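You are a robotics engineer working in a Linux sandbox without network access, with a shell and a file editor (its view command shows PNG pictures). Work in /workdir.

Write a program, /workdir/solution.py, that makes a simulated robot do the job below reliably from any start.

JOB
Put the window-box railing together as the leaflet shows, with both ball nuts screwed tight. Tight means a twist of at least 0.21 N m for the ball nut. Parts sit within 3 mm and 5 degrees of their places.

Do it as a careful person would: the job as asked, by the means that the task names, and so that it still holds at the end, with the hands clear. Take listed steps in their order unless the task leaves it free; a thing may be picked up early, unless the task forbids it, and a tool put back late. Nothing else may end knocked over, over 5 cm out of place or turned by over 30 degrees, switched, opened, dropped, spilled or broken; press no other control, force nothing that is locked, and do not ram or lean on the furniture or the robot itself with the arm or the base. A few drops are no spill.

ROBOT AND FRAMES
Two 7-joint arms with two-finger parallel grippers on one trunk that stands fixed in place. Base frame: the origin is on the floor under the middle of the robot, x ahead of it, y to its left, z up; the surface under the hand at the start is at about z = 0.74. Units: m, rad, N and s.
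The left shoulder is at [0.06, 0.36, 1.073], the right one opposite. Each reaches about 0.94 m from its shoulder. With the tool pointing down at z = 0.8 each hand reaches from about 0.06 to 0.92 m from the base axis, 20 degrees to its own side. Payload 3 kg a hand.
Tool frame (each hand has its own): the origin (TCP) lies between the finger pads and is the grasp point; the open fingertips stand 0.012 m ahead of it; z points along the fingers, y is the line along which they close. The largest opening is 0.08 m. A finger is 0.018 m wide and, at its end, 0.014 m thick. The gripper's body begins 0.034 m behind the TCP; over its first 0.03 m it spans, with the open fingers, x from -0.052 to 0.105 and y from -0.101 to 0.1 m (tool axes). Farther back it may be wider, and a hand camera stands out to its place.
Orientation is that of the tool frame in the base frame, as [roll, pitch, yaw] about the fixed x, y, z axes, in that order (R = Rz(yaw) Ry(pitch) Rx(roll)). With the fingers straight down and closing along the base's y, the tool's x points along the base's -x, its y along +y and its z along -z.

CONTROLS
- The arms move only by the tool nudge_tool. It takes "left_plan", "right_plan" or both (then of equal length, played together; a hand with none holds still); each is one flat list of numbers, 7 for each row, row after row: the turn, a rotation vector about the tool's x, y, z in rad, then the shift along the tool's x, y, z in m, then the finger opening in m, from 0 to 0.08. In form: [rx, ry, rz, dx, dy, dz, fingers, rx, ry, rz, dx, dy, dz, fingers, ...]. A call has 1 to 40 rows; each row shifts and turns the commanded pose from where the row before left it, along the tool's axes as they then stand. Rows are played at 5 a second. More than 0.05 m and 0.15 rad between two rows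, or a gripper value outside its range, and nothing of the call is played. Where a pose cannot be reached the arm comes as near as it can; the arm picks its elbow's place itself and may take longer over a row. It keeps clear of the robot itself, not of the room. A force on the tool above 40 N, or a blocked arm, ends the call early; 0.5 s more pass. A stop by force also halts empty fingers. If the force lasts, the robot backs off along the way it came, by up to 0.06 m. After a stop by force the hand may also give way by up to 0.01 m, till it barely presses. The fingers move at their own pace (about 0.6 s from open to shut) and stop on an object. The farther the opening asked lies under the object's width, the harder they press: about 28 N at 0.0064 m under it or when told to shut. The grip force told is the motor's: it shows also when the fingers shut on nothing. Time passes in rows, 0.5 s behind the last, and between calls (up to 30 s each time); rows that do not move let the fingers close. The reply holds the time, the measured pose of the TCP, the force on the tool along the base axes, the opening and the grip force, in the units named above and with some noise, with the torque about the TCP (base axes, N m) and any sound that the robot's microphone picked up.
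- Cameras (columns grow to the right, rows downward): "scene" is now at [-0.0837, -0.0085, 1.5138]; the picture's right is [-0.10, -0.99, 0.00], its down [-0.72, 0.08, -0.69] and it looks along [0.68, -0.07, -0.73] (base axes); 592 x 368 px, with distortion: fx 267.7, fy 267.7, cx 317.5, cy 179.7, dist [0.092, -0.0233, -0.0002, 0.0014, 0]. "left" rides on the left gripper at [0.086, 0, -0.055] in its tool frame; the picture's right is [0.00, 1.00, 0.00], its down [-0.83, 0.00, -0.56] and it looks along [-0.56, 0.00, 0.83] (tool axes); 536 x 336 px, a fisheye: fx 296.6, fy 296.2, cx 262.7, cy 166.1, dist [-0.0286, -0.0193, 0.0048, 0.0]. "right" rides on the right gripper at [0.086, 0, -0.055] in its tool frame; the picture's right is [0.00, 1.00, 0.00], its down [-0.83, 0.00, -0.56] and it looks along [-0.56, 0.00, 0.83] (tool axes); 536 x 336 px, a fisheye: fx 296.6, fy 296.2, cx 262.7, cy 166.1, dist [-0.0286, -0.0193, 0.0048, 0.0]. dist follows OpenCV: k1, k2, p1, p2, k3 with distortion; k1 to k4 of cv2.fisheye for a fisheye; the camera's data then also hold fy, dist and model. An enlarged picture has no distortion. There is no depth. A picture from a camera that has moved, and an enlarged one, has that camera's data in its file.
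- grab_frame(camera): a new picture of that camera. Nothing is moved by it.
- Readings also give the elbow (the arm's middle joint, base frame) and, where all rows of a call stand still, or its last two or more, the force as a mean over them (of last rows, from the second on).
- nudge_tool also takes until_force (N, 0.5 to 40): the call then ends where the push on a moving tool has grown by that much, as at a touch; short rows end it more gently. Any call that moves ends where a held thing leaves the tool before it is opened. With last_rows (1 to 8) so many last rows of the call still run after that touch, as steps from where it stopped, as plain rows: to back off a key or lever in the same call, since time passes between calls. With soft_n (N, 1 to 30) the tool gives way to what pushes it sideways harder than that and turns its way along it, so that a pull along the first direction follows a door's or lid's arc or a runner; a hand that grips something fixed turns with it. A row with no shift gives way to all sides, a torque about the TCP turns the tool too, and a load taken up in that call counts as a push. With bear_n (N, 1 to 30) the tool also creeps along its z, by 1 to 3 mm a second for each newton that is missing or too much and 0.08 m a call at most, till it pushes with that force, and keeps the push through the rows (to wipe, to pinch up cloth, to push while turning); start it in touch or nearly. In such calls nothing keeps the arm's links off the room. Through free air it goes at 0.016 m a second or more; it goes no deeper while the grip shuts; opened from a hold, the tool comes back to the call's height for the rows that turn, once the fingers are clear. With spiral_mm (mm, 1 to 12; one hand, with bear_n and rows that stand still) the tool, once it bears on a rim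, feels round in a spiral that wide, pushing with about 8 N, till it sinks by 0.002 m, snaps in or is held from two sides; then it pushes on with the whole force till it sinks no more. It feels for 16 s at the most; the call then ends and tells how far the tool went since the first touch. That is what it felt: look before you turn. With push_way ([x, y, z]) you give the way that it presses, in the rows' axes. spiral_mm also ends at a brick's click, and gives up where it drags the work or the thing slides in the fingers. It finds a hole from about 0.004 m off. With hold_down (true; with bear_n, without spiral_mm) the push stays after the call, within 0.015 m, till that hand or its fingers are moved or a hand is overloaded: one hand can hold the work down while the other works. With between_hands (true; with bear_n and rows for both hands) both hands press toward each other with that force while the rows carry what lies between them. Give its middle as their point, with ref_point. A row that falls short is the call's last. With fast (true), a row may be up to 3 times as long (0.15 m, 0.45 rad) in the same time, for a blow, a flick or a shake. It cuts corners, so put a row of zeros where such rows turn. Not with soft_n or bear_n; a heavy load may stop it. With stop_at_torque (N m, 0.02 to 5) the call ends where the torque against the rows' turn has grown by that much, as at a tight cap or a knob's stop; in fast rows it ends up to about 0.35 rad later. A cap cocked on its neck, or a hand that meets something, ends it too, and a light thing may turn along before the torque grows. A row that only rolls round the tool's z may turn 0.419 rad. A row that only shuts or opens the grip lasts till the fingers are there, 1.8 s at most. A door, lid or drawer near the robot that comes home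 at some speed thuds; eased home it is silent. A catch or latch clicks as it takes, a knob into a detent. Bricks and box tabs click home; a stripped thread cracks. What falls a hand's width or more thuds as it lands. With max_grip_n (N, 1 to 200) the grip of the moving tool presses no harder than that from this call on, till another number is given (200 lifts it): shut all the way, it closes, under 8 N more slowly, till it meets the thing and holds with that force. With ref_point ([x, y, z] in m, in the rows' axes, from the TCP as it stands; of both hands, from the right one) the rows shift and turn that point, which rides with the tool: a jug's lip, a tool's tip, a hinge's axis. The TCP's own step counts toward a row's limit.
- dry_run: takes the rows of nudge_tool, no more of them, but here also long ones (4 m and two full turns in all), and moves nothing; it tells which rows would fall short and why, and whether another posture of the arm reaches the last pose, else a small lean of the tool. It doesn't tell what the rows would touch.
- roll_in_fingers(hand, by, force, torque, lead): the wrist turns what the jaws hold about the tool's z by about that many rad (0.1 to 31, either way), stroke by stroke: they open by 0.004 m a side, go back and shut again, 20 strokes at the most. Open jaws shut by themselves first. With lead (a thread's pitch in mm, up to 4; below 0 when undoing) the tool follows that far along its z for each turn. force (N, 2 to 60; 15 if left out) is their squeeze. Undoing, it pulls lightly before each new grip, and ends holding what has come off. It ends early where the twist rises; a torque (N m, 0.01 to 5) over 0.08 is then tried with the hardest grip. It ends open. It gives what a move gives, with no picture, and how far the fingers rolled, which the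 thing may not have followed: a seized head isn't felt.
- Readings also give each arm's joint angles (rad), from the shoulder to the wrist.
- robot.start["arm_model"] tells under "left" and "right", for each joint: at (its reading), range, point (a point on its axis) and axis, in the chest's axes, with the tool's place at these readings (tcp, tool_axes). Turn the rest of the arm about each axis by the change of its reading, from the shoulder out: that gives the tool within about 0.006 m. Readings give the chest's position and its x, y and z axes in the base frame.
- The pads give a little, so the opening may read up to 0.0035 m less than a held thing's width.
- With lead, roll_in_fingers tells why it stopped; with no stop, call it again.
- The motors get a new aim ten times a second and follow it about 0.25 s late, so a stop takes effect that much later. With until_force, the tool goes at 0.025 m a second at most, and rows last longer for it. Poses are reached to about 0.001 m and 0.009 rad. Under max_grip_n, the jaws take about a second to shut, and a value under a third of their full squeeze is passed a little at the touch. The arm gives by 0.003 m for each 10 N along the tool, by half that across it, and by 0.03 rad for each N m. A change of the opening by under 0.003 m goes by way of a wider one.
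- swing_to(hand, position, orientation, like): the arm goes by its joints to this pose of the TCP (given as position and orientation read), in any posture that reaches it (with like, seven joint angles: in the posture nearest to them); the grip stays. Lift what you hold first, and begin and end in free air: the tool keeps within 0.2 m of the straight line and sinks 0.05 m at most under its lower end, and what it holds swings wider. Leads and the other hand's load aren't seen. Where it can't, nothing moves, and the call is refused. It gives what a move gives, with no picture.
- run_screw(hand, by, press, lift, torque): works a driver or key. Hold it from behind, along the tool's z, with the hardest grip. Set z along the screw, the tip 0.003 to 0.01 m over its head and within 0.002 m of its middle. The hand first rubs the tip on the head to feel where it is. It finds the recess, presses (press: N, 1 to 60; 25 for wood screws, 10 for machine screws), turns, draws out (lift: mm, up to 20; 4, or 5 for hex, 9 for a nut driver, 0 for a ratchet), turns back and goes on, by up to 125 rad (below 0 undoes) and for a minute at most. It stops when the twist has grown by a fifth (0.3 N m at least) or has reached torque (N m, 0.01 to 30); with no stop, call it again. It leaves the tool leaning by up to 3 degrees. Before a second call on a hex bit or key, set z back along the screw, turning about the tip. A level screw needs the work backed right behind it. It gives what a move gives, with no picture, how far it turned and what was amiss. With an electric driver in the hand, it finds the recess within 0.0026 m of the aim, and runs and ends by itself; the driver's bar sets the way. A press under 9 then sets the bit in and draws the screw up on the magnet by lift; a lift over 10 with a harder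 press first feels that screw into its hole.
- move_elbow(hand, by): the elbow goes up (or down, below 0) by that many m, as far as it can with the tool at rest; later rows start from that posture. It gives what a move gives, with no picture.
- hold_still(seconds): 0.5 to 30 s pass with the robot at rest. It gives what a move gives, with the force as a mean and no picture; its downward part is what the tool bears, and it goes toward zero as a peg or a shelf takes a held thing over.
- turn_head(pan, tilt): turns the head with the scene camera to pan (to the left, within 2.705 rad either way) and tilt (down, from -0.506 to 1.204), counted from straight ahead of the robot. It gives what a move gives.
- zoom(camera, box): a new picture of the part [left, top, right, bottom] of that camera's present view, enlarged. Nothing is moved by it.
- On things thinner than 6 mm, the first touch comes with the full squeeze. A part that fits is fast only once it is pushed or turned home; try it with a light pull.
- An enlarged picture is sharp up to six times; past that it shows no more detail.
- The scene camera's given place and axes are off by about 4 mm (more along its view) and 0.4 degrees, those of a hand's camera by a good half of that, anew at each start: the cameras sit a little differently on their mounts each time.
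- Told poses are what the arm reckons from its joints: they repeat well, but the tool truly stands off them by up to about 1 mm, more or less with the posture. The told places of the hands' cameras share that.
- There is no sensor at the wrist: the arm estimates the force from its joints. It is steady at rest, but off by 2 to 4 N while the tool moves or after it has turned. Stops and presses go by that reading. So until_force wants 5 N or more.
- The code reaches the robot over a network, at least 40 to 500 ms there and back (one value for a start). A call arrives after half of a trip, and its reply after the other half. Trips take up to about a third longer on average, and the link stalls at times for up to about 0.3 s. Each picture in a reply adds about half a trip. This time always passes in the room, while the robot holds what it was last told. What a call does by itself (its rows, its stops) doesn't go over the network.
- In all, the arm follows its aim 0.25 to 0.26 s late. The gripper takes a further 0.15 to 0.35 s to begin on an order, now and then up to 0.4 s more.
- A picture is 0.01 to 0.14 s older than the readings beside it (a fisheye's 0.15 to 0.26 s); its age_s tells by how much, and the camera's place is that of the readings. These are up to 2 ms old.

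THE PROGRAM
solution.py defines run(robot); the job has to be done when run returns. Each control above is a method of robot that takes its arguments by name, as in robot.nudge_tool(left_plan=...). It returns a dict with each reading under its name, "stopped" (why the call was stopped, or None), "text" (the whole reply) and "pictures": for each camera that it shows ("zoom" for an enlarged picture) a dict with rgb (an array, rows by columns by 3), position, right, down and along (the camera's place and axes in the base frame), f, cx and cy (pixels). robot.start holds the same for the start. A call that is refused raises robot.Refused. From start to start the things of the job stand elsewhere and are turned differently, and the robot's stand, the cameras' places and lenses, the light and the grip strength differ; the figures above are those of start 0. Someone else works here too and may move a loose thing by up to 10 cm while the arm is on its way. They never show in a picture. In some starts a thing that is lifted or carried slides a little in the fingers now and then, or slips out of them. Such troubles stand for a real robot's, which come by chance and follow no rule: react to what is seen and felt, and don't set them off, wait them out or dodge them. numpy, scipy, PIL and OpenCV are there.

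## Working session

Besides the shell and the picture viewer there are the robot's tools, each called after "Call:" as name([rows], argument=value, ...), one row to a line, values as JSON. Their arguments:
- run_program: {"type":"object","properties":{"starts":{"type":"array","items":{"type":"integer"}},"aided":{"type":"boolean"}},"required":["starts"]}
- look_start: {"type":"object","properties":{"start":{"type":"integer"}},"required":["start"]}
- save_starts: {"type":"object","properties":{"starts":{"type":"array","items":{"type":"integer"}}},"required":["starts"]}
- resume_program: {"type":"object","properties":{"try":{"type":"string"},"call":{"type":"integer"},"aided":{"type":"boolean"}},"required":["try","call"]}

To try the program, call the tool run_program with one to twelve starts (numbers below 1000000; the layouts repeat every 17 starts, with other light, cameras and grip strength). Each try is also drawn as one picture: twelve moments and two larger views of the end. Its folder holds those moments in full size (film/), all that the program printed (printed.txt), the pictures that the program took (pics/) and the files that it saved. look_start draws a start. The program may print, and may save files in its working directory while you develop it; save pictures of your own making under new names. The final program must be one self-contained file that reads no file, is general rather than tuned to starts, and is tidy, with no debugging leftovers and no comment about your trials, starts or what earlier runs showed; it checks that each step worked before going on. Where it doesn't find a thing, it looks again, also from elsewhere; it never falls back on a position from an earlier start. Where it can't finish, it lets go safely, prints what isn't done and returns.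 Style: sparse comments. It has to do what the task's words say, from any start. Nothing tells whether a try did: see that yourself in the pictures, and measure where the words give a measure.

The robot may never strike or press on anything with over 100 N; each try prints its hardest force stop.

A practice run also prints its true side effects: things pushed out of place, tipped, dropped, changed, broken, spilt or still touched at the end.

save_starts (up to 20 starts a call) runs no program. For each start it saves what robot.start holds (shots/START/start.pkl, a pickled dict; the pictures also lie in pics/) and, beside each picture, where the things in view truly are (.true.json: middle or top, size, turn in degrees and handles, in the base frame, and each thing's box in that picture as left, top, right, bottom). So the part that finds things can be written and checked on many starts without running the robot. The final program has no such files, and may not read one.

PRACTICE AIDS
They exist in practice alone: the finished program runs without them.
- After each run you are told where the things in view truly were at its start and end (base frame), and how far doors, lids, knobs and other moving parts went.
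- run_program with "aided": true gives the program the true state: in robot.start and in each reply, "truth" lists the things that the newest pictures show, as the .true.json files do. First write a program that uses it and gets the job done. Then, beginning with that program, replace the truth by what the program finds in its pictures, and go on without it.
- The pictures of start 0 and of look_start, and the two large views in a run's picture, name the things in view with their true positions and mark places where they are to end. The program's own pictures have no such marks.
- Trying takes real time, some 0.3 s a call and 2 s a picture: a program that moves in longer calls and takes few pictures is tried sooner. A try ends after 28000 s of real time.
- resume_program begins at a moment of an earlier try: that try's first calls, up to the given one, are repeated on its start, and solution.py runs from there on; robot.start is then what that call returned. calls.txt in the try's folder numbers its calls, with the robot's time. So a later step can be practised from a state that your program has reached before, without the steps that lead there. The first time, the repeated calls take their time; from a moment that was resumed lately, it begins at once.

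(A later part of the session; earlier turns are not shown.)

```bash
cd /workdir && cat src/c_view.py
```

```text
# ---------------------------------------------------------------- pictures

class View:
    """An undistorted picture. told is the camera's reported pose, mount the correction to it."""

    def __init__(self, pic, mount=None):
        axes = Rotation.from_matrix(np.array([pic['right'], pic['down'], pic['along']]).T).as_matrix()
        self.told = frame(pic['position'], axes)
        self.pose = self.told if mount is None else self.told @ mount
        self.f, self.centre = pic['f'], np.array([pic['cx'], pic['cy']]) - 0.5
        self.rgb, self.hand, self.blockers, self.fields = pic['rgb'], [], [], {}
        r, g, b = np.log(cv2.GaussianBlur(self.rgb.astype(np.float32), (0, 0), 0.7) + 12).transpose(2, 0, 1)
        self.features = np.dstack([(r + g + b) / 3, 1.5 * (r - b), 1.5 * (g - (r + b) / 2)])

    def project(self, P, pose=None):
        q = apply(inv(self.pose if pose is None else pose), P)
        return self.centre + self.f * q[..., :2] / np.maximum(q[..., 2:], 1e-3)

    def inside(self, uv, margin=3):
        return ((uv > margin) & (uv < np.array(self.rgb.shape[1::-1]) - 1 - margin)).all(-1)

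    def shows(self, thing):
        """The share of the thing that lies in the picture and behind nothing known."""
        P = apply(thing.pose, thing.shape.dots[::len(thing.shape.dots) // 60])
        seen = self.inside(self.project(P))
        for other, pose in self.blockers:
            seen &= ~other.hides(apply(inv(pose), self.pose[:3, 3]), apply(inv(pose), P))
        return seen.mean()

    def on_plane(self, uv, z):
        d = np.c_[(np.atleast_2d(uv) - self.centre) / self.f, np.ones(len(np.atleast_2d(uv)))] @ self.pose[:3, :3].T
        return self.pose[:3, 3] + d * (z - self.pose[2, 3]) / d[:, 2:]

    def lines(self, shape, T, step):
        """Points on the shape's visible lines, with their pixels and the lines' normals there."""
        eye = self.pose[:3, 3]
        edge, t, P = shape.outline(apply(inv(T), eye), step)
        uv = self.project(apply(T, P))
        keep = self.inside(uv)
        for other, pose in self.blockers:
            keep &= ~other.hides(apply(inv(pose), eye), apply(inv(pose) @ T, P))
        a, b = shape.corners[shape.ends[edge].T]
        way = (b - a) / norm(b - a, axis=1, keepdims=True)
        d = self.project(apply(T, P + 1e-4 * way)) - uv
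        length = norm(d, axis=1)
        keep &= length > 0.3 * np.median(length) if len(P) else keep
        self.picked = edge[keep], t[keep]
        return P[keep], uv[keep], (d[:, ::-1] * (1, -1) / (length[:, None] + 1e-9))[keep]

    def scale(self, P):
        """Pixels per metre at the points."""
        return self.f / max(np.mean(apply(inv(self.pose), P)[..., 2]), 0.02)

    def edges_near(self, uv, normal, reach):
        """Offset and strength of the best edge across each line point."""
        reach = int(np.ceil(reach)) + 2
        s = np.arange(-reach, reach + 1)
        profile = 0
        for t in (-3, -1.5, 0, 1.5, 3):
            at = (uv[:, None] + s[None, :, None] * normal[:, None] + t * (normal[:, ::-1] * (1, -1))[:, None])
            profile = profile + cv2.remap(self.features, at.astype(np.float32), None, cv2.INTER_LINEAR,
                                          borderMode=cv2.BORDER_REPLICATE) / 5
        slope = norm(profile[:, 2:] - profile[:, :-2], axis=2) / 2
        left, mid, right = slope[:, :-2], slope[:, 1:-1], slope[:, 2:]
        peak = (mid >= left) & (mid > right)
        k = np.argmax(peak * np.sqrt(mid) * np.exp(-0.5 * (s[2:-2] / reach) ** 2), axis=1)
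        rows = np.arange(len(k))
        left, mid, right, peak = left[rows, k], mid[rows, k], right[rows, k], peak[rows, k]
        return s[2:-2][k] + peak * (right - left) / (2 * np.maximum(2 * mid - left - right, 1e-6)), mid * peak

    def match(self, shape, T, offsets, grain):
        """How well the shape's lines lie on edges with its pose T moved by each offset; grain is their spacing."""
        P, _, normal = self.lines(shape, T, max(1.5 * grain, shape.size / 40))
        if len(P) < 8:
            return np.zeros(len(offsets))
        k = min(1.0, 0.8 ** round(np.log(1.3 / (grain * self.scale(apply(T, P)))) / np.log(0.8)))
        if k not in self.fields:
            small = cv2.resize(self.features, None, fx=k, fy=k, interpolation=cv2.INTER_AREA)
            gx, gy = (cv2.Sobel(cv2.GaussianBlur(small, (0, 0), 0.6), -1, i, 1 - i, scale=1 / 8) for i in (1, 0))
            xx, yy, xy = (gx * gx).sum(2), (gy * gy).sum(2), (gx * gy).sum(2)
            self.fields[k] = np.dstack([xx - yy, 2 * xy]) / np.sqrt((xx + yy) * (xx + yy + 0.08 ** 2) + 1e-12)[..., None]
        uv = self.project(apply(T, P) + offsets[:, None])
        seen = cv2.remap(self.fields[k], ((uv + 0.5) * k - 0.5).astype(np.float32), None, cv2.INTER_LINEAR)
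        twice = np.c_[normal[:, 0] ** 2 - normal[:, 1] ** 2, 2 * normal[:, 0] * normal[:, 1]]
        return (seen * twice).sum(2).mean(1)

    def silhouette(self, things, grow=0):
        mask = np.zeros(self.rgb.shape[:2], np.uint8)
        for shape, T in things:
            for solid in shape.solids:
                if apply(inv(self.pose) @ T, solid)[:, 2].min() > 0.02:
                    cv2.fillConvexPoly(mask, cv2.convexHull(self.project(apply(T, solid)).round().astype(np.int32)), 1)
        return cv2.dilate(mask, np.ones((2 * grow + 1,) * 2, np.uint8)) > 0

    def colours(self, table_points):
        """How much each pixel looks like each material, judged against the table's colour."""
        uv = self.project(table_points)
        u, v = uv[self.inside(uv)].astype(int).T
        free = ~self.silhouette(self.hand)[v, u]
        table = np.median(self.features[v[free], u[free]] if free.sum() > 20 else self.features.reshape(-1, 3), axis=0)
        light, red, green = (self.features - table).transpose(2, 0, 1)

        def over(value, soft):
            return np.clip(0.5 + value / soft, 0, 1).astype(np.float16)

        return {'iron': over(-red - 0.22, 0.15) * over(-light - 0.3, 0.25),
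                'shiny iron': over(-red - 0.3, 0.15) * over(-light - 0.05, 0.15),
                'brass': over(red - 0.4, 0.3) * over(green - 0.13, 0.1),
                'wood': over(red - 0.22, 0.2) * over(0.13 - green, 0.1),
                'zinc': over(-red - 0.25, 0.15) * over(light + 0.7, 0.25),
                'table': over(0.3 - abs(light), 0.1) * over(0.2 - np.hypot(red, green), 0.08),
                'paper': over(light - 0.12, 0.15) * over(-red - 0.08, 0.1) * over(red + 0.42, 0.1)}


def search(views, shape, starts, span, grain, axes=(X, Y)):
    """The best match among the start poses, each moved over a grid."""
    steps = np.arange(-round(span / grain), round(span / grain) + 1) * grain
    offsets = np.array(list(itertools.product(steps, repeat=len(axes)))) @ np.array(axes)
    scores = np.array([np.mean([v.match(shape, T, offsets, grain) for v in views], axis=0) for T in starts])
    i, j = np.unravel_index(np.argmax(scores), scores.shape)
    return shifted(starts[i], offsets[j])


def fit(views, shape, pose_of, spread, reach=0.002):
    """Adjusts x, from zero, till the lines of the shape at pose_of(x, view) lie on the pictures' edges.

    Gives x and the share of the lines that the pictures bear out."""
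    spread = np.array(spread, float)
    x, support = np.zeros(len(spread)), 0.0
    for reach in np.geomspace(reach, 0.0005, 4):
        found = []
        for view in views:
            T = pose_of(x, view)
            P, uv, normal = view.lines(shape, T, min(shape.size / 50, 0.002))
            if len(P) >= 8:
                pixels = max(reach * view.scale(apply(T, P)), 2)
                offset, strength = view.edges_near(uv, normal, pixels)
                found.append((view, P, uv + offset[:, None] * normal, normal, pixels / 3, strength))
        if not found:
            return x, 0.0
        strength = np.concatenate([f[5] for f in found])

        def misses(x):
            return np.concatenate([((v.project(apply(pose_of(x, v), P)) - uv) * n).sum(1) / s
                                   for v, P, uv, n, s, _ in found])

        J = np.array([misses(x + d) - misses(x) for d in np.diag(spread * 1e-2)]).T / 1e-2
        for _ in range(5):
            r = misses(x)
            w = 0.5 * strength ** 2 / (strength ** 2 + 0.02 ** 2) / (1 + r ** 2) ** 2
            x -= spread * np.linalg.solve(J.T @ (w[:, None] * J) + np.eye(len(x)), J.T @ (w * r) + x / spread)
        support = np.mean((np.abs(misses(x)) < 1.5) & (strength > 0.012))
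    return x, support


def refine(views, shape, T, spread, reach=0.002, axes=np.eye(4)):
    """Fits the pose T; spread is how far it may be off along and round the axes, which are given in its frame."""
    def pose_of(x, _=None):
        return T @ axes @ frame(x[:3], x[3:]) @ inv(axes)

    x, support = fit(views, shape, pose_of, np.maximum(spread, 1e-7), reach)
    return pose_of(x), support


def calibrate(views, base):
    """The camera's place on its mount and the base's pose, from pictures of the base taken from many sides."""
    mount = np.eye(4)
    for reach in (0.008, 0.004, 0.002, 0.001):
        x, support = fit(views, SHAPES['base'],
                         lambda x, v: v.pose @ inv(v.pose @ frame(x[:3], x[3:6])) @ base @ frame((*x[6:8], 0), Z * x[8]),
                         [0.002] * 3 + [0.004] * 3 + [0.005, 0.005, 0.02], reach)
        mount, base = mount @ frame(x[:3], x[3:6]), base @ frame((*x[6:8], 0), Z * x[8])
        for view in views:
            view.pose = view.told @ mount
    return mount, base, support


# ---------------------------------------------------------------- finding things on the table

CELL, CORNER, CELLS = 0.002, np.array([0.2, -0.85]), (450, 850)
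LOOKS = {'base': ('iron', (0.04, 0.1, 0.16)), 'rack': ('wood', (0.01, 0.035)), 'rail': ('shiny iron', (0.012,)),
         'post collar': ('iron', (0.005, 0.012)), 'picket collar': ('iron', (0.005, 0.012)), 'picket': ('zinc', ()),
         'finial': ('brass', (0.005, 0.02, 0.04)), 'ball nut': ('brass', (0.02,))}


def table_grid(centre, half):
    return np.array([(centre[0] + x, centre[1] + y, TABLE) for x in np.arange(-half[0], half[0], 0.02)
                     for y in np.arange(-half[1], half[1], 0.02)])


def layer(views, material, z):
    """The material's share in all pictures of each cell of the level plane at height z."""
    total, count = np.zeros(CELLS, np.float32), np.zeros(CELLS, np.float32)
    cells = np.array([[0, CELL, CORNER[0]], [CELL, 0, CORNER[1]], [0, 0, TABLE + z], [0, 0, 1]])
    for view in views:
        lens = np.array([[view.f, 0, view.centre[0]], [0, view.f, view.centre[1]], [0, 0, 1]])
        seen = np.dstack([view.materials[material].astype(np.float32) * view.free, view.free])
        flat = cv2.warpPerspective(seen, lens @ inv(view.pose)[:3] @ cells, CELLS[::-1],
                                   flags=cv2.INTER_LINEAR | cv2.WARP_INVERSE_MAP)
        total, count = total + flat[..., 0], count + flat[..., 1]
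    return total / np.maximum(count, 0.5)


def candidates(views, kind, rest, yaws, number, area):
    """Poses where the kind's cross sections are filled with its material and their surroundings are not."""
    shape, (material, heights) = SHAPES[kind], LOOKS[kind]
    if rest[2, 2] < 0.9:
        heights = [Thing(kind, rest).middle[2]]
    layers = [layer(views, material, z) * area for z in heights]
    half = int(np.abs(apply(rest, shape.corners)[:, :2]).max() * 1.3 / CELL) + 8
    grid = np.mgrid[-half:half + 1, -half:half + 1].transpose(1, 2, 0) * CELL
    kernels = []
    for z in heights:
        inner = shape.holds(apply(inv(rest), np.dstack([grid, np.full(grid.shape[:2], z)])))
        far = cv2.distanceTransform((~inner).astype(np.uint8), cv2.DIST_L2, 3)
        ring = (far > 2) & (far < 7)
        kernels.append((inner / inner.sum() - 0.8 * ring / ring.sum()).astype(np.float32) / len(heights))
    turns = [cv2.getRotationMatrix2D((half, half), np.degrees(yaw), 1) for yaw in yaws]
    scores = [sum(cv2.filter2D(filled, -1, cv2.warpAffine(k, turn, k.shape)) for filled, k in zip(layers, kernels))
              for turn in turns]
    best, which, poses = np.max(scores, axis=0), np.argmax(scores, axis=0), []
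    while len(poses) < number and best.max() > 0.2:
        i, j = np.unravel_index(np.argmax(best), CELLS)
        poses.append(upright(*(CORNER + CELL * np.array([i, j])), yaws[which[i, j]]) @ rest)
        cv2.circle(best, (int(j), int(i)), 12, 0, -1)
    return poses


def prepare(views, table_points, known):
    for view in views:
        view.materials = view.colours(table_points)
        view.blockers = view.hand + [(thing.shape, thing.pose) for thing in known]
        view.free = ~(view.silhouette(view.hand, 8) | view.silhouette(view.blockers, 3))


def table_cells(bare, centre):
    """The cells within the table's edges: the stretch, ahead and across, that is mostly bare wood."""
    i, j = ((centre - CORNER) / CELL).astype(int)
    inside = np.zeros(CELLS, bool)
    rows = np.flatnonzero(bare[:i - 50, j - 250:j + 250].mean(1) < 0.25)
    front = rows[-1] + 1 if len(rows) else 0
    edges = np.flatnonzero(np.r_[True, bare[front + 5:front + 200, 1:-1].max(0) < 0.5, True]
                           | (bare[front + 5:front + 200].mean(0) < 0.6) & (abs(np.arange(CELLS[1]) - j) > 265))
    inside[front:, edges[edges < j].max():edges[edges > j].min()] = True
    return inside


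def settle(views, thing, span, grain, turns):
    """The pose of a thing on the table, looked for within the span and among the turns, and its support."""
    found = Thing(thing.kind, search(views, thing.shape, [thing.spun(a) for a in turns], span, grain))
    level = inv(found.pose) @ frame(found.middle)
    return refine(views, thing.shape, found.pose, (0.005, 0.005, 0, 0, 0, 0.1), 1.5 * grain, level)


def settle_picket(views, picket):
    """The same for a fallen picket, which may rest on something with either end."""
    level = upright(*picket.middle[:2], yaw_of(picket.pose))
    starts = [level @ frame(rot=Z * turn) @ resting('picket', np.pi / 2 + slope)
              for turn in np.arange(-0.06, 0.061, 0.02) for slope in (-0.5, -0.35, -0.22, -0.1, 0, 0.1, 0.22, 0.35, 0.5)]
    T = search(views, picket.shape, starts, 0.036, 0.003)
    T = search(views, picket.shape, [T], 0.04, 0.0015, [T[:3, 2]])
    return refine(views, picket.shape, T, (0.004, 0.004, 0.004, 0.04, 0.04, 0), 0.004, frame(Z * PICKET_LENGTH / 2))


def likeness(views, thing):
    """How much of the thing's outline is filled with its material, and how little of the margin round it."""
    inner, outer = [], []
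    for view in views:
        body = view.silhouette([(thing.shape, thing.pose)])
        gap = int(0.002 * view.scale(thing.middle)) + 2
        near, far = (view.silhouette([(thing.shape, thing.pose)], n * gap) for n in (1, 2))
        material = view.materials[LOOKS[thing.kind][0]]
        inner.append(material[body & view.free if (body & view.free).sum() > 0.2 * body.sum() else body])
        outer.append(material[far & ~near & view.free])
    inner, outer = np.concatenate(inner, dtype=float), np.concatenate(outer, dtype=float)
    return inner.sum() / max(len(inner), 1) - outer.sum() / max(len(outer), 1)


def clarity(view, thing):
    """How well the picture's edges run along the thing's lines: about 0 by chance, 0.6 or more where it is there."""
    return view.match(thing.shape, thing.pose, np.zeros((1, 3)), 0.0005)[0]


def identify(views, thing):
    """Tries each way that a small part may lie; gives the best score and the part lying so."""
    found = []
    for tilt in KIT[thing.kind].rests:
        other = Thing(thing.kind, upright(*thing.middle[:2]) @ resting(thing.kind, tilt))
        other.pose, support = settle(views, other, 0.012, 0.0015, np.arange(0, 6.28 if 0 < tilt < np.pi else 1.57, 0.13))
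        found.append((support * min(1, likeness(views, other) / 0.4), other))
    return max(found, key=lambda f: f[0])


def turns_to_try(thing):
    if thing.shape.size > 0.1:
        return np.arange(-0.06, 0.061, 0.02)
    return [0] if thing.kind == 'ball nut' and not thing.fallen else np.arange(-0.8, 0.79, 0.16)


def find(views, kind, number, area=True, tilt=0.0):
    """Things of the kind that the pictures may show at this tilt, each with a score up to 1."""
    large = SHAPES[kind].size > 0.1
    yaws = np.arange(-1.57, 1.57, 0.06) if large else np.arange(0, 6.28 if 0 < tilt < np.pi else 1.57, 0.2)
    found = []
    for T in candidates(views, kind, resting(kind, tilt), yaws, number, area):
        thing = Thing(kind, T)
        showing = [v for v in views if v.shows(thing) > (0.25 if large else 0.6)]
        if showing:
            if kind == 'picket':
                thing.pose, support = settle_picket(showing, thing)
            else:
                thing.pose, support = settle(showing, thing, *((0.021, 0.003) if large else (0.005, 0.001)), turns_to_try(thing))
            found.append((support * min(1, likeness(showing, thing) / 0.55), thing))
    return sorted(found, key=lambda f: -f[0])


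def find_leaflet(view):
    paper = cv2.morphologyEx((view.materials['paper'] > 0.5).astype(np.uint8), cv2.MORPH_CLOSE, np.ones((7, 7)))
    best = None, 0
    for contour in cv2.findContours(cv2.morphologyEx(paper, cv2.MORPH_OPEN, np.ones((9, 9))), 0, 2)[0]:
        ends = view.on_plane(cv2.approxPolyDP(cv2.convexHull(contour), 4, True)[:, 0], TABLE)
        for a, b in zip(ends, np.roll(ends, 1, axis=0)):
            if 0.2 < norm(a - b) < 0.5 and abs(a[0] - b[0]) < abs(a[1] - b[1]) and 0.4 < a[0] < 1.2:
                T = upright(*((a + b) / 2)[:2], wrap(np.arctan2(a[0] - b[0], b[1] - a[1]), np.pi))
                T = search([view], SHAPES['leaflet'], [T], 0.1, 0.008)
                found = settle([view], Thing('leaflet', T), 0.016, 0.004, (-0.06, -0.03, 0, 0.03, 0.06))
                best = max(best, found, key=lambda f: f[1])
    return best
```

```bash
cd /workdir && cat src/e_plan.py; cat mk.py ed.py
```

```text
# ---------------------------------------------------------------- planning

PALM = np.array([[(-0.021, -0.102, -0.1), (0.021, 0.102, -0.034)], [(-0.032, -0.09, -0.1), (0.032, 0.09, -0.07)],
                 [(-0.053, -0.018, -0.09), (-0.02, 0.018, -0.046)], [(0.02, -0.015, -0.095), (0.094, 0.015, -0.049)],
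                 [(0.02, -0.015, -0.085), (0.106, 0.015, -0.06)], [(-0.048, 0, -0.15), (0.03, 0.092, -0.1)],
                 [(-0.01, -0.102, -0.125), (0.01, 0, -0.1)]])
PALM_CORNERS = np.array([corner for box in PALM for corner in itertools.product(*box.T)])
TIPS = np.array([(-0.009, 0, 0.012), (0.009, 0, 0.012)])
LEANS = [0, 0.15, -0.15, 0.3, -0.3, 0.42, -0.42, 0.55, -0.55, -0.7, -0.85]
SLANT, PADS, MOST_DROP, PEEK = -1.2, 0.007, 0.06, 0.06

# source and goal are the part's poses as the grasp sees them; grasp is the tool's pose in that frame.
Move = namedtuple('Move', 'cost arm grasp goal part source opening', defaults=(None, None, None))


def hand_boxes(opening, load=None):
    """Boxes round the hand, its fingers and what it holds, in the tool's frame."""
    w = opening / 2
    finger = np.array([[(-0.009, w, -0.007), (0.009, w + 0.0145, 0.012)],
                       [(-0.01, w + 0.005, -0.02), (0.01, w + 0.021, -0.007)],
                       [(-0.0105, w + 0.005, -0.036), (0.0105, w + 0.027, -0.02)]])
    boxes = [PALM, finger, np.sort(finger * (1, -1, 1), axis=1)]
    if load is not None:
        for piece in np.array_split(load[np.argsort(load[:, np.argmax(np.ptp(load, axis=0))])], 4):
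            boxes.append([[piece.min(0), piece.max(0)]])
    return np.concatenate(boxes)


def cloud(things):
    return np.vstack([np.zeros((0, 3))] + [apply(thing.pose, thing.shape.dots) for thing in things])


def gap(arm, q, boxes, dots):
    """The arm's least distance from the dots and the table at the joint angles q, exact up to 0.04 m."""
    T, capsules = arm.links(q)
    P = apply(inv(T), dots)
    P = P[((P > boxes.min((0, 1)) - 0.04) & (P < boxes.max((0, 1)) + 0.04)).all(1)]
    least = min(box_gap(P, boxes), apply(T, PALM_CORNERS)[:, 2].min() - TABLE - 0.002)
    for a, b, radius in capsules:
        P = dots[dots[:, 2] > min(a[2], b[2]) - radius - 0.05] - a
        along = np.clip(P @ (b - a) / ((b - a) @ (b - a)), 0, 1)
        least = min(least, norm(P - along[:, None] * (b - a), axis=1).min(initial=1) - radius - 0.01,
                    min(a[2], b[2]) - radius - TABLE)
    return least


def path_gap(arm, postures, boxes, dots, enough=0.0):
    """The least gap on the way through the postures, or the first one found under enough."""
    least = 1
    for a, b in zip(postures, postures[1:]):
        length = norm(arm.forward(a)[0][:3, 3] - arm.forward(b)[0][:3, 3]) + 0.15 * np.abs(a - b).max()
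        for t in np.linspace(0, 1, int(length / 0.025) + 2):
            least = min(least, gap(arm, a + t * (b - a), boxes, dots))
            if least < enough:
                return least
    return least


def postures_for(arm, poses, near=None):
    """Joint angles for the poses, if one leads smoothly to the next."""
    postures = [near]
    for T in poses:
        q = arm.solve(T, postures[-1])
        if q is None or (postures[-1] is not None and np.abs(q - postures[-1]).max() > 2):
            return None
        postures.append(q)
    return postures[1:]


def path_cost(arm, poses, boxes, dots):
    """What speaks against taking the hand through the poses; infinite where it can't be done."""
    postures = postures_for(arm, poses)
    least = path_gap(arm, postures, boxes, dots, 0.0028) if postures else 0
    if least < 0.0028:
        return np.inf
    q, across = postures[0], -arm.side * poses[0][1, 3]
    return (40 * max(0, 0.014 - least) + 0.03 * (q[6] - arm.limits[6].mean()) ** 2 + 1.5 * max(0, 0.95 - q[3])
            + max(0, across - 0.1))


def raised(grasp, rests):
    """The grasp drawn up till the fingertips clear the table in each of the part's rests."""
    for rest in rests:
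        grasp = shifted(grasp, rest[2, :3] * max(0, TABLE + 0.002 - apply(rest @ grasp, TIPS)[:, 2].min()))
    return grasp


def grasp_for(kind, lean, side=1, rests=(upright(0, 0),)):
    """A grasp that closes along the part's x."""
    return raised(hand_pose(Z * KIT[kind].hold, side * np.pi / 2, lean) @ frame(-Z * 0.004), rests)


def variants(kind, T):
    return [T @ frame(rot=Z * 2 * np.pi * k / KIT[kind].turns) for k in range(KIT[kind].turns)]


def overlook(arm, T):
    """The tool pose T drawn back along the fingers till the hand is above the work, or a little where that is too far."""
    high = T @ frame(Z * max((1.0 - T[2, 3]) * T[2, 2] ** 2, 0.09) / T[2, 2])
    return high if arm.solve(high) is not None else T @ frame(-Z * PEEK)


def slanted(grasp, share=1.0):
    """The grasp turned about the pads towards a slant at which the hand can pass down beside a post."""
    turn = share * (SLANT - np.arctan2(grasp[1, 2], -grasp[2, 2]))
    return frame(Z * PADS, X * turn) @ frame(-Z * PADS) @ grasp


def lift_for(move):
    if move.goal is None:
        return PICKET_LENGTH + 0.02
    return 0.05 if move.part.kind == 'picket' and not move.part.fallen else 0.015


def by_cost(moves):
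    return sorted((move for move in moves if move.cost < np.inf), key=lambda move: move.cost)


def fittings(arm, kind, entry, grasp, dots):
    """Ways to put a part on, given its pose at the entry. A view across the railing is the best."""
    kit, moves = KIT[kind], []
    for T in variants(kind, entry):
        deep = shifted(T, -Z * kit.depth)
        poses = [deep @ grasp, shifted(T, Z * 0.025) @ grasp]
        if 'collar' in kind:
            if T[0, 1] > 0.5:
                continue
            low = shifted(T, Z * (kit.seat + MOST_DROP - kit.entry))
            poses = [low @ slanted(grasp)] + [deep @ slanted(grasp, share) for share in (1, 0.5)] + poses
        cost = path_cost(arm, poses, hand_boxes(kit.width + 0.01), dots)
        moves.append(Move(cost + 0.15 * abs(T[1, 1]), arm, grasp, T))
    return by_cost(moves)


def ways_to_fit(arms, kind, entry, dots):
    """The easiest of them for each arm and lean. The rail and the nuts want an upright hand."""
    return [move._replace(cost=move.cost + 1.5 * abs(lean) + 0.1 * arm.parked)
            for arm in arms for lean in (LEANS[:1] if kind in ('rail', 'ball nut') else LEANS[:-1])
            for move in fittings(arm, kind, entry, grasp_for(kind, lean), dots)[:1]]


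def fitting_moves(puts, part):
    """Moves that take a part straight to its place. A fallen picket is taken by either end, to hang upright."""
    if not part.fallen:
        return [move._replace(part=part, source=source, opening=KIT[part.kind].width)
                for move in puts for source in variants(part.kind, part.pose)]
    arms = {move.arm for move in puts if part.kind == 'picket'}
    ends = [(part.pose, part.tilt), (part.pose @ frame(Z * PICKET_LENGTH, Y * np.pi), np.pi - part.tilt)]
    return [Move(1.5 * abs(lean) + 0.1 * arm.parked, arm, grasp_for('picket', lean - side * tilt, side, [source]),
                 None, part, source, KIT['picket'].width)
            for arm in arms for source, tilt in ends for side in (1, -1) for lean in LEANS[:5]]


def shifting_moves(arms, part):
    """Moves that leave a part as it rests, with the goal at the origin. The closing fingers may turn it or push it aside."""
    kit, corners, moves = KIT[part.kind], part.corners, []
    rest = resting(part.kind, min(kit.rests, key=lambda tilt: abs(tilt - part.tilt)))
    middle = part.middle if part.fallen else apply(part.pose, Z * kit.hold)
    length = np.ptp(part.shape.corners[:, 2]) * part.fallen
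    for turn, along, aside in itertools.product(np.arange(24) * np.pi / 12, {0, 0.2, -0.2}, (0, 0.017, -0.017)):
        yaw, skew = yaw_of(part.pose) + np.pi / 2 + turn, wrap(turn, np.pi / 2)
        point, across = middle + along * length * part.pose[:3, 2], hand_pose(middle, yaw)[:3, 1]
        width = 2 * np.abs((corners - point) @ across - aside).max()
        if width <= OPEN - 0.01 and (length or not along):
            source = shifted(part.spun(skew), across * ((point - middle) @ across + aside))
            for lean in LEANS[:1] if part.kind == 'rail' else LEANS:
                grasp = inv(source) @ hand_pose(point + across * aside, yaw, lean) @ frame(-Z * 0.004)
                grasp = raised(grasp, (source, shifted(rest, Z * TABLE)))
                cost = 1.5 * abs(lean) + 3 * abs(along) + 55 * min(abs(width - kit.width), 0.01) + 10 * max(0, width - kit.width)
                moves += [Move(cost + 0.1 * arm.parked, arm, grasp, rest, part, source, width) for arm in arms]
    return moves


def righting_moves(arms, part):
    """Moves that tip a fallen part towards upright, with the goal at the origin."""
    rest, moves = resting(part.kind, max(KIT[part.kind].rights, part.tilt - 1.5)), []
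    sources = [T for T in variants(part.kind, part.pose) if abs(T[2, 0]) < 0.2 and T[2, 1] > -0.2]
    for arm, source, side, lean in itertools.product(arms, sources, (1, -1), LEANS):
        grasp = grasp_for(part.kind, lean - side * part.tilt, side, (source, shifted(rest, Z * TABLE)))
        drop = max(0, 0.006 - apply(rest @ grasp, PALM_CORNERS)[:, 2].min())
        if drop < 0.008:
            moves.append(Move(abs(lean) + 30 * drop + 0.1 * arm.parked, arm, grasp, shifted(rest, Z * drop), part, source,
                              KIT[part.kind].width))
    return moves


def easiest(moves, dots, limit=np.inf, slack=0.0):
    """The moves whose picks can be made at a cost within the slack of the best, with the fingers' opening."""
    found = []
    for move in by_cost(moves):
        T = move.source @ move.grasp
        if move.cost < limit and postures_for(move.arm, [T, shifted(T, Z * lift_for(move))]):
            over = overlook(move.arm, T)
            for spare, penalty in ((0.02, 0), (0.01, 0.1)):
                opening = min(move.opening + spare, OPEN)
                cost = path_cost(move.arm, [T, over], hand_boxes(opening), dots)
                if move.cost + cost < limit and norm((over - T)[:3, 3]) < PEEK + 0.01:
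                    cost += 0.6 if way_up(move.arm, over, move.arm.solve(over), 1.04, hand_boxes(opening), dots) else np.inf
                if move.cost + cost + penalty < limit:
                    found.append(move._replace(cost=move.cost + cost + penalty, opening=opening))
                    limit = min(limit, found[-1].cost + slack)
                    if cost < 0.3:
                        break
    return [move for move in by_cost(found) if move.cost <= limit]


def set_down_cost(move, goal, dots):
    T = goal @ move.grasp
    return path_cost(move.arm, [shifted(T, Z * 0.04), T, T @ frame(-Z * 0.055)],
                     hand_boxes(move.opening - 0.008), dots)


def way_up(arm, T, q, height, boxes, dots):
    """A pose with the hand at the height, straight away from T through free air, and its joint angles."""
    if height <= T[2, 3]:
        return T, q
    inward = (arm.points[0] - T[:3, 3]) * (1, 1, 0)
    inward /= norm(inward)
    enough = min(0.004, gap(arm, q, boxes, dots) - 0.001)
    for way in (Z, T[:3, 2] / T[2, 2], Z + 0.3 * inward, Z + 0.6 * inward, Z + inward):
        poses = [shifted(T, way * t * (height - T[2, 3])) for t in (0.5, 1)]
        postures = postures_for(arm, poses, q)
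        if postures and path_gap(arm, [q] + postures, boxes, dots, enough) >= enough:
            return poses[1], postures[1]
    return None


def high_route(arm, T, q, boxes, dots):
    """Rises as far as needed, swings over and comes down to T: poses to go to straight, and a posture to swing to."""
    for room, height in itertools.product((0.025, 0.008), (0, 1.0, 1.04, 1.08, 1.13, 1.18, 1.23, 1.28)):
        start = way_up(arm, arm.pose, arm.joints, height, boxes, dots)
        end = way_up(arm, T, q, height, boxes, dots)
        if start and end and path_gap(arm, [start[1], end[1]], boxes, dots, room) >= room:
            return [start[0]] * (start[0] is not arm.pose) + [end[1]] + [T] * (end[0] is not T)
    return None


def low_route(arm, T, q, boxes, dots, inland):
    """Poses that keep a load low, round a corner if need be. They rise near T, before it and far from the table's edges."""
    here, there = arm.pose[:3, 3], T[:3, 3]
    corners = np.array([corner for box in boxes for corner in itertools.product(*box.T)])
    turns = [arm.pose[:3, :3], T[:3, :3], (frame(rot=Z * (np.pi - yaw_of(T))) @ T)[:3, :3]]
    last, last_room = (*there, 1), np.clip(gap(arm, q, boxes, dots) - 0.001, 0.005, 0.012)

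    @functools.cache
    def posture(node):
        return arm.solve(frame(node[:3], turns[node[3]]))

    @functools.cache
    def leg(start, end):
        a, b, room = posture(start), posture(end), last_room if end == last else 0.012
        if a is None or b is None or gap(arm, b, boxes, dots) < room:
            return None
        poses = [frame((1 - t) * np.array(start[:3]) + t * np.array(end[:3]), arm.forward(a + t * (b - a))[0][:3, :3])
                 for t in np.linspace(0, 1, int(np.abs(a - b).max() / 0.4) + 2)[1:]]
        postures = min(apply(U, corners)[:, 2].min() for U in poses) > TABLE + 0.015 and postures_for(arm, poses, a)
        return poses if postures and path_gap(arm, [a] + postures, boxes, dots, room) >= room else None

    spots = [here, there] + [there + r * np.array([np.cos(a), np.sin(a), 0])
                             for r in (0.06, 0.085, 0.11, 0.14, 0.2) for a in np.arange(12) * np.pi / 6]
    bends = [here] + [here - X * ahead for ahead in (0.07, 0.14, 0.21, 0.28) if inland(here - X * ahead) > 0.07]
    routes, clearance = [], apply(arm.pose, corners)[:, 2].min() - TABLE
    for height, risk in ((0.035, 0.2), (0.075, 0.25), (0.11, 0.33), (0.2, 0.75), (0.3, 0.95)):
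        start = way_up(arm, arm.pose, arm.joints, here[2] + height - clearance, boxes, dots)
        for spot, bend, turn in itertools.product(spots, bends, (1, 2)) if start else ():
            first, z = (*start[0][:3, 3], 0), start[0][2, 3]
            cost = (norm((spot - there)[:2]) + risk * (norm((spot - bend)[:2]) + norm(bend - here) + 0.1)
                    + 0.01 * turn + 2 * np.clip(spot[0] - there[0], 0, 0.07) + 2 * max(0, 0.15 - inland(spot)))
            rest = [(*spot[:2], z, turn), (*spot[:2], max(z, there[2]), turn), last]
            routes += [(cost, [first] + rest)] if bend is here else [
                (cost + 0.01 + 2 * max(0, 0.12 - inland(bend)), [first, (*bend[:2], z, k)] + rest) for k in (turn, 0)]
    for _, nodes in sorted(routes):
        legs = [(a, b) for a, b in zip(nodes, nodes[1:]) if a != b]
        if all(leg(*ends) for ends in legs[::-1]):
            return [frame(nodes[0][:3], turns[0])] + [U for ends in legs for U in leg(*ends)][:-1] + [T]
    return None


def retreat(arm, boxes, dots):
    """A pose a little farther up, on the way that leaves the hand the most room."""
    inward = (arm.points[0] - arm.pose[:3, 3]) * (1, 1, 0)
    ways = [Z, Z - arm.pose[:3, 2], Z + inward / norm(inward), 0.3 * Z - arm.pose[:3, 2]]
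    ways = [0.1 * way / norm(way) for way in ways]
    return shifted(arm.pose, max(ways, key=lambda way: min(
        0.02, *(box_gap(apply(inv(shifted(arm.pose, t * way)), dots), boxes) for t in (0.1, 0.25, 0.5, 0.75, 1)))))
import sys, glob, base64
s = ''.join(open(f).read() for f in sorted(glob.glob('/workdir/src/*.py')))
if 'final' not in sys.argv:
    s += open('/workdir/dbg.py').read()
    for a in sys.argv[1:]:
        s += f"\nRESUME = {base64.b64encode(open(a, 'rb').read())!r}\n" if a.endswith('.state') else open(a).read()
open('/workdir/solution.py', 'w').write(s); compile(s, 'solution.py', 'exec')
def sub(f, *pairs):
    f = '/workdir/' + f; s = open(f).read()
    for a, b in pairs:
        assert s.count(a) == 1, (s.count(a), a)
        s = s.replace(a, b)
    open(f, 'w').write(s)
def cut(f, start, end, new):
    f = '/workdir/' + f; s = open(f).read(); assert s.count(start) == 1, (s.count(start), start)
    a = s.index(start); b = s.index(end, a + 1) if end else len(s)
    open(f, 'w').write(s[:a] + new + s[b:])
```

```bash
cd /workdir && cp solution.py /tmp/before.py && awk 'length > 120 {print FILENAME": "FNR": "$0}' src/*.py
```

```text
src/b_parts.py: 29:     'leaflet': Shape([[(x, y, z) for y in (-0.21, 0.21) for x, z in ((0, 0), (0.155, 0.257), (0.16, 0))]], spacing=0.02),
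src/c_view.py: 83:             self.fields[k] = np.dstack([xx - yy, 2 * xy]) / np.sqrt((xx + yy) * (xx + yy + 0.08 ** 2) + 1e-12)[..., None]
src/c_view.py: 172:                          lambda x, v: v.pose @ inv(v.pose @ frame(x[:3], x[3:6])) @ base @ frame((*x[6:8], 0), Z * x[8]),
src/c_view.py: 261:               for turn in np.arange(-0.06, 0.061, 0.02) for slope in (-0.5, -0.35, -0.22, -0.1, 0, 0.1, 0.22, 0.35, 0.5)]
src/c_view.py: 291:         other.pose, support = settle(views, other, 0.012, 0.0015, np.arange(0, 6.28 if 0 < tilt < np.pi else 1.57, 0.13))
src/c_view.py: 314:                 thing.pose, support = settle(showing, thing, *((0.021, 0.003) if large else (0.005, 0.001)), turns_to_try(thing))
src/d_arm.py: 77:         q = np.array([np.arctan2(out[1], out[0]) * self.axes[0, 2], 0.2, 0, 1.8, 0, 1.2, 0]) if near is None else near * 1.0
src/d_arm.py: 101:         return T, [(wrist - 0.384 * along, wrist - 0.2 * along, 0.062), (elbow - 0.06 * across, elbow + 0.06 * across, 0.065),
src/e_plan.py: 100:     """The tool pose T drawn back along the fingers till the hand is above the work, or a little where that is too far."""
src/e_plan.py: 157:     """Moves that leave a part as it rests, with the goal at the origin. The closing fingers may turn it or push it aside."""
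src/e_plan.py: 171:                 cost = 1.5 * abs(lean) + 3 * abs(along) + 55 * min(abs(width - kit.width), 0.01) + 10 * max(0, width - kit.width)
src/e_plan.py: 184:             moves.append(Move(abs(lean) + 30 * drop + 0.1 * arm.parked, arm, grasp, shifted(rest, Z * drop), part, source,
src/e_plan.py: 200:                     cost += 0.6 if way_up(move.arm, over, move.arm.solve(over), 1.04, hand_boxes(opening), dots) else np.inf
src/e_plan.py: 241:     """Poses that keep a load low, round a corner if need be. They rise near T, before it and far from the table's edges."""
src/f_job.py: 45:         return {kind: len(KIT[kind].places) - have.count(kind) for kind in KIT if len(KIT[kind].places) > have.count(kind)}
src/f_job.py: 63:         boxes = [np.array([left, -0.4, left + 0.9, 0.4]) * lens['f'] + [lens['cx'], lens['cy']] * 2 for left in (-0.7, -0.2)]
src/f_job.py: 222:         boxes = hand_boxes(max(arm.width, arm.opening), None if arm.held is None else apply(arm.grip, arm.held.shape.dots))
src/f_job.py: 289:         fits = [refine([view], part.shape, U, (0.0006, 0.001, 0.001, 0.02, 0.004, 0.004), 0.003, pads) for U in (T, slid)]
src/f_job.py: 296:         """Lets a picket swing upright in the fingers and grips it firmly; gives the move that takes it on from there."""
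src/f_job.py: 321:             pose, support = refine([view], target.shape, target.pose, (0.002, 0.002, 0, 0, 0, 0.002), 0.003, frame(point))
src/f_job.py: 436:         """Checks the part just fitted. One that shows neither there nor anywhere else is taken to be on, with a doubt."""
src/f_job.py: 458:         slots = [Thing('picket', self.rack.pose @ frame((x, 0, SLOT_FLOOR))) for x in SLOTS if self.rack and part.kind == 'picket']
src/f_job.py: 460:         goals = [arm.origin] + [T for slot in slots if slot.distance(others) > 0.005 for T in variants('picket', slot.pose)]
src/f_job.py: 480:         floor = np.mgrid[-half[0] - 0.015:half[0] + 0.015:0.004, -half[1] - 0.015:half[1] + 0.015:0.004, 0:1].reshape(3, -1).T
src/f_job.py: 488:                 crowd = sum(max(0, 0.12 - norm((other.middle - T[:3, 3])[:2])) for other in self.loose if other is not part)
src/f_job.py: 497:             return sum(norm(T[:3, 3] - old[:3, 3]) < 0.006 and norm(T[:3, :3] - old[:3, :3]) < 0.15 for old in self.grasps[-6:])
src/f_job.py: 499:         return easiest([move._replace(cost=move.cost + 0.3 * tries(move.source @ move.grasp)) for move in moves], dots, *bounds)
src/f_job.py: 510:             ends = [move._replace(goal=spot @ frame(rot=Z * 2 * np.pi * k / turns) @ move.goal) for move in moves for k in range(turns)]
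src/f_job.py: 536:         moves = [move for move in shifting_moves(self.arms, part) if move.cost < (0.15 if part.kind == 'ball nut' else 0.5)]
src/f_job.py: 547:                 or self.relay(shifting_moves(self.arms, part), lambda there: easiest(righting_moves(self.arms, there), dots, 1.5)))
src/f_job.py: 576:         moves = by_cost(Move(path_cost(arm, poses, hand_boxes(HANDLE_OPENING), cloud(others)), arm, T, None) for arm in self.arms)
src/f_job.py: 626:         puts = ways_to_fit(self.arms, kind, self.place(kind, y, 'entry'), cloud([t for t in self.things() if t not in parts]))
src/f_job.py: 629:             best = self.easiest(fitting_moves(puts, part), self.obstacles(part), best[0].cost if best else np.inf) or best
```

```bash
cd /workdir && cat dbg.py exp9.py exp10.py exp11.py; ls runs/031_start38 | grep state | head -5; head -60 runs/031_start38/calls.txt | cut -c1-120 | tail -20
```

```text
# ======== development only
import pickle as _pk, time as _tm, base64 as _b64, traceback as _tb, zlib as _zl
np.set_printoptions(suppress=True, linewidth=200)
_log = open('log.txt', 'w'); _S = dict(n=0, calls=0, t=0, views=[], truth=None)
def LOG(*a): print(*a, file=_log, flush=True)
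def _p(T): return np.round(np.r_[T[:3, 3] * 1000, rotvec(T) * 1000], 1).tolist()
class _Robot:
    def __init__(s, r): s._r = r; s.start = r.start; s.Refused = r.Refused
    def __getattr__(s, name):
        f = getattr(s._r, name)
        def g(**k):
            _S['calls'] += 1
            try: rep = f(**k)
            except s.Refused as e: LOG(f"  #{_S['calls']} {name} REFUSED {e}"); raise
            if rep.get('truth'): _S['truth'] = rep['truth']
            if name in ('zoom', 'hold_still', 'turn_head'): return rep
            h = k.get('hand') or ('left' if 'left_plan' in k else 'right'); _S['t'] = rep['time_s']
            skip = ('time_s', 'left_', 'right_', 'chest', 'head pan', 'left joints', 'right joints')
            extra = [l for l in rep['text'].split('\n') if not l.startswith(skip)]
            rows = len(k.get(h + '_plan', [])) // 7; opts = {a: b for a, b in k.items() if not a.endswith('_plan') and a not in ('hand', 'position', 'orientation', 'like')}
            LOG(f"  #{_S['calls']} {rep['time_s']} {name[:5]} {h[0]} {rows or ''} {opts or ''} p{rep[h + '_position']} w{rep[h + '_width']} F{rep[h + '_wrist_force']} M{rep[h + '_wrist_torque']} q{np.round(rep[h + '_joint angles'], 1)[2:].tolist()}", extra or '')
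            if rep['stopped']: LOG('     STOPPED', rep['stopped'])
            return rep
        return g
def _flush():
    for v in _S['views']:
        if v.dirty:
            im = (255 * (v.rgb / 255.) ** 0.7).astype(np.uint8)
            for uv in v.drawn:
                for u in uv: cv2.circle(im, tuple((u * 16).astype(int).tolist()), 10, (255, 0, 0), -1, cv2.LINE_AA, 4)
            cv2.imwrite(v.name + '.jpg', im[..., ::-1]); v.dirty = False
    _S['views'] = _S['views'][-3:]
_look = Arm.look
def _dbg_look(self, points, margin=0.01):
    _flush(); v = _look(self, points, margin); _S['n'] += 1
    if _S['truth']:
        c = np.mean(np.atleast_2d(points), axis=0); tt = _S['truth']; tt = tt['things'] if isinstance(tt, dict) else tt
        if 'survey' not in __import__('sys')._getframe(1).f_code.co_name: LOG('     truth', [(t['name'], t['centre'], t['yaw'], t['tilt']) for t in tt if norm((np.array(t['centre']) - c)[:2]) < 0.03 and (t['name'] != 'picket' or len(tt) < 4 or 1)])
    import sys; v.name = f"v{_S['n']:03d}_{sys._getframe(1).f_code.co_name}"; v.drawn = []; v.dirty = True; _S['views'].append(v)
    _pk.dump(dict(png=cv2.imencode('.png', v.rgb)[1], f=v.f, cx=v.centre[0] + 0.5, cy=v.centre[1] + 0.5, position=v.told[:3, 3], right=v.told[:3, 0], down=v.told[:3, 1], along=v.told[:3, 2],
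                  tool=v.tool, pose=self.pose, mount=self.mount, width=self.width, hand=self.name, q=self.joints, grip=self.grip, held=self.held and self.held.kind,
                  things=[(t.kind, t.pose) for t in _S['job'].things()], truth=_S['truth']), open(v.name + '.pkl', 'wb'))
    return v
Arm.look = _dbg_look
_refine = refine
def refine(views, shape, T, spread, reach=0.002, axes=np.eye(4)):
    U, s = _refine(views, shape, T, spread, reach, axes)
    import sys; who = sys._getframe(1).f_code.co_name; who = who if who[0] != '<' else sys._getframe(2).f_code.co_name
    if len(views) <= 2 and all(hasattr(v, 'name') and 'survey' not in v.name for v in views):
        kind = [k for k in SHAPES if SHAPES[k] is shape][0]
        for v in views: v.drawn.append(v.lines(shape, U, 5 / v.scale(apply(U, shape.corners)))[1]); v.dirty = True
        LOG(f'     fit {views[0].name} {who} {kind} d{_p(inv(axes) @ inv(T) @ U @ axes)} s {s:.2f}' + (f' like {likeness(views, Thing(kind, U)):.2f}' if kind in KIT else '') + f' cl {clarity(views[0], Thing(kind, U)):.2f}')
    return U, s
def _th(t): return f'{t.kind} {np.round(t.middle, 4)} yaw {np.degrees(yaw_of(t.pose)):.0f} tilt {np.degrees(t.tilt):.0f}'
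def _trace(name):
    f = getattr(Job, name)
    def g(self, *a, **k):
        if name == 'advance': _state(self)
        def mv(x):
            T = x.source @ x.grasp; U = None if x.goal is None else x.goal @ x.grasp
            return f'{_th(x.part)} {x.arm.name} cost {x.cost:.2f} open {x.opening:.3f} hand yaw {np.degrees(yaw_of(T)):.0f} z {T[:3, 2].round(2)}' + ('' if U is None else f' > yaw {np.degrees(yaw_of(U)):.0f} z {U[:3, 2].round(2)} at {np.round(x.goal[:3, 3], 3)}')
        d = [mv(x) if isinstance(x, Move) else _th(x) if isinstance(x, Thing) else x for x in a if isinstance(x, (Move, str, float, Thing))] if name not in ('insert', 'hang', 'set_down', 'put_back') else ''
        (name == 'is_gone' or LOG(name, *d)); t = _tm.process_time(); before = list(self.loose)
        if name == 'slide': _N.append(f'slide{a[1].round(2)};')
        if name in ('carry', 'hang') and a[0].part.fallen: _N.append(f"{name}:{a[0].part.kind}(fallen);")
        try: r = f(self, *a, **k)
        except Trouble as e:
            if name in ('advance', 'survey'):
                LOG('TROUBLE', e); _N.append(f"#{_S['calls']}:{e};"); _T.append(str(e))
                if len(_T) >= 4 and len(set(_T[-4:])) == 1 and 'slipped' not in _T[-1]: raise SystemError('repeats')
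            raise
        if name == 'inspect': LOG('   ->', round(r[0], 2), _th(r[1]), r[1].pose[:3, 2].round(2))
        if name == 'is_gone' and r: LOG('   -> GONE'); _N.append(f'gone:{a[1].kind};')
        if name == 'seated': LOG('   ->', r and _th(r))
        if name == 'find_base_again': LOG('  ', _th(self.base))
        if name == 'survey': LOG('  mounts', [_p(a.mount) for a in self.arms])
        if name in ('survey', 'look_round'):
            LOG('  missing', self.missing())
            for th in self.things() if name == 'survey' else [t for t in self.loose if t not in before]: LOG('  ', _th(th))
        return r
    setattr(Job, name, g)
_N = []; _T = []
for _n in ('survey', 'look_round', 'take', 'insert', 'seated', 'set_down', 'advance', 'carry', 'put_back', 'hang', 'inspect', 'screw', 'lower', 'recover', 'find_base_again', 'is_gone', 'slide', 'find_rail'): _trace(_n)
def _state(job):
    arms = [{k: v for k, v in a.__dict__.items() if k not in ('robot', 'held')} for a in job.arms]
    for a in arms: a['lens'] = {k: (np.zeros(v.shape, np.uint8) if k == 'rgb' else v) for k, v in a['lens'].items()}
    th = lambda t: t and (t.kind, t.pose)
    rest = {k: v for k, v in job.__dict__.items() if k not in ('robot', 'arms', 'base', 'rack', 'leaflet', 'loose', 'fitted', 'bare', 'survey', 'shore')}
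    st = dict(arms=arms, base=th(job.base), rack=th(job.rack), leaflet=th(job.leaflet), loose=[th(t) for t in job.loose], fitted={k: th(t) for k, t in job.fitted.items()}, bare=job.bare > 0.5, calls=_S['calls'], n=_S['n'], rest=rest)
    open(f"s{_S['calls']:04d}.state", 'wb').write(_zl.compress(_pk.dumps(st))); LOG(f"STATE {_S['calls']} rss {__import__('resource').getrusage(0).ru_maxrss >> 10}")
def _restore(robot, blob):
    st = _pk.loads(_zl.decompress(blob)); job = Job.__new__(Job); job.robot = robot; job.arms = []; job.grasps, job.doubts, job.table, job.home = [], [], np.ones(CELLS, bool), None; job.__dict__.update(st['rest'])
    for d in st['arms']:
        a = Arm.__new__(Arm); a.__dict__.update(d); a.robot = robot; a.held = a.origin = None; job.arms.append(a)
    th = lambda t: t and Thing(*t)
    job.base, job.rack, job.leaflet = th(st['base']), th(st['rack']), th(st['leaflet']); job.loose = [th(t) for t in st['loose']]
    job.fitted = {k: th(t) for k, t in st['fitted'].items()}; job.bare = st['bare'] * 1.0; _S['calls'], _S['n'] = st['calls'], st['n']
    job.survey = lambda: None; job.shore = cv2.distanceTransform(job.table.astype(np.uint8), cv2.DIST_L2, 3) * CELL
    return job
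_init = Job.__init__
def _dbg_init(self, robot):
    if RESUME: self.__dict__.update(_restore(robot, _b64.b64decode(RESUME)).__dict__)
    else: _init(self, robot)
    _S['job'] = self
Job.__init__ = _dbg_init
_run = run
RESUME = None
def run(robot):
    t = _tm.time()
    try: _run(_Robot(robot))
    except Exception: LOG(_tb.format_exc()); print(_tb.format_exc()[-160:])
    _flush(); print(*_N, f"calls {_S['calls']} pictures {_S['n']} sim {_S['t']} real {_tm.time() - t:.0f} cpu {_tm.process_time():.0f} rss {__import__('resource').getrusage(0).ru_maxrss >> 10}")

_rng = np.random.default_rng(); _S['drop'] = None
_take0, _call0, _swing0 = Job.take, Arm.call, Arm.swing
def _inj_take(self, move):
    _S['drop'] = None; _take0(self, move)
    p = 0 if move.part.fallen else {'picket': 0.4, 'rail': 0.3}.get(move.part.kind, 0.1)
    if _rng.random() < p: _S['drop'] = int(_rng.integers(0, 5))
def _inj_call(self, control, **k):
    if self.held and _S['drop'] is not None and control in ('nudge_tool', 'swing_to'):
        _S['drop'] -= 1
        if _S['drop'] < 0:
            _S['drop'] = None; LOG('INJECT', self.held.kind, np.round(self.pose[:3, 3], 3)); _N.append('drop')
            return _call0(self, 'nudge_tool', **{self.name + '_plan': [0, 0, 0, 0, 0, 0, self.width + 0.012] * 3 + [0] * 28})
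    return _call0(self, control, **k)
Job.take, Arm.call = _inj_take, _inj_call
def _assemble(self):
    self.survey()
    for kind in KIT:
        for y in KIT[kind].places:
            if kind in ('picket collar', 'finial') and ('picket', y) not in self.fitted: continue
            if kind in ('ball nut', 'finial') and ('rail', 0.0) not in self.fitted: continue
            try: self.complete(kind, y)
            except (Trouble, SystemError) as e: _N.append(f'GAVE UP {kind} {e};'); _T.clear(); self.free_hands(); break
Job.assemble = _assemble

def _assemble(self):
    kind, y = next((k, y) for k in KIT for y in KIT[k].places if (k, y) not in self.fitted)
    self.complete(kind, y)
Job.assemble = _assemble
Job.finish = lambda self: None

def _assemble(self):
    arm = self.arms[0]
    T = self.base.pose @ hand_pose((0, 0, 0.078), np.pi, -1.2) @ frame(-Z * 0.002)
    arm.opening = 0.026
    self.travel(arm, T @ frame(-Z * 0.055))
    arm.home_in(T @ frame(-Z * 0.03), within=0.001)
    arm.move(T, step=0.01, until_force=8)
    arm.set_fingers(0, max_grip_n=200)
    way = self.base.pose[:3, 0]
    for d in (0.01, 0.03, 0.05, 0.08, 0.05, 0.0, -0.03):
        arm.move(shifted(T, way * d), step=0.005, until_force=30)
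        arm.call('hold_still', seconds=0.5); LOG('  force', arm.force)
        arm.look(apply(shifted(self.base.pose, way * d), bar(0.1, 0, 0.1)))
    arm.set_fingers(0.026)
    arm.move(arm.pose @ frame(-Z * 0.055))
    for thing in (self.base, *self.fitted.values()): thing.pose = shifted(thing.pose, way * d)
    self.find_base_again()
    self.recover(Trouble('x', self.loose[0]))
    self.complete('finial', 0.112)
Job.assemble = _assemble
s0064.state
s0084.state
s0098.state
s0112.state
s0133.state
41 63.2 s swing_to
42 64.5 s hold_still
43 64.8 s zoom
44 68.0 s swing_to
45 69.2 s hold_still
46 69.5 s zoom
47 71.5 s swing_to
48 72.8 s hold_still
49 73.1 s zoom
50 76.5 s swing_to
51 77.8 s hold_still
52 78.0 s zoom
53 80.6 s swing_to
54 81.9 s hold_still
55 82.2 s zoom
56 84.9 s swing_to
57 86.1 s hold_still
58 86.4 s zoom
59 89.1 s swing_to
60 90.3 s hold_still
```

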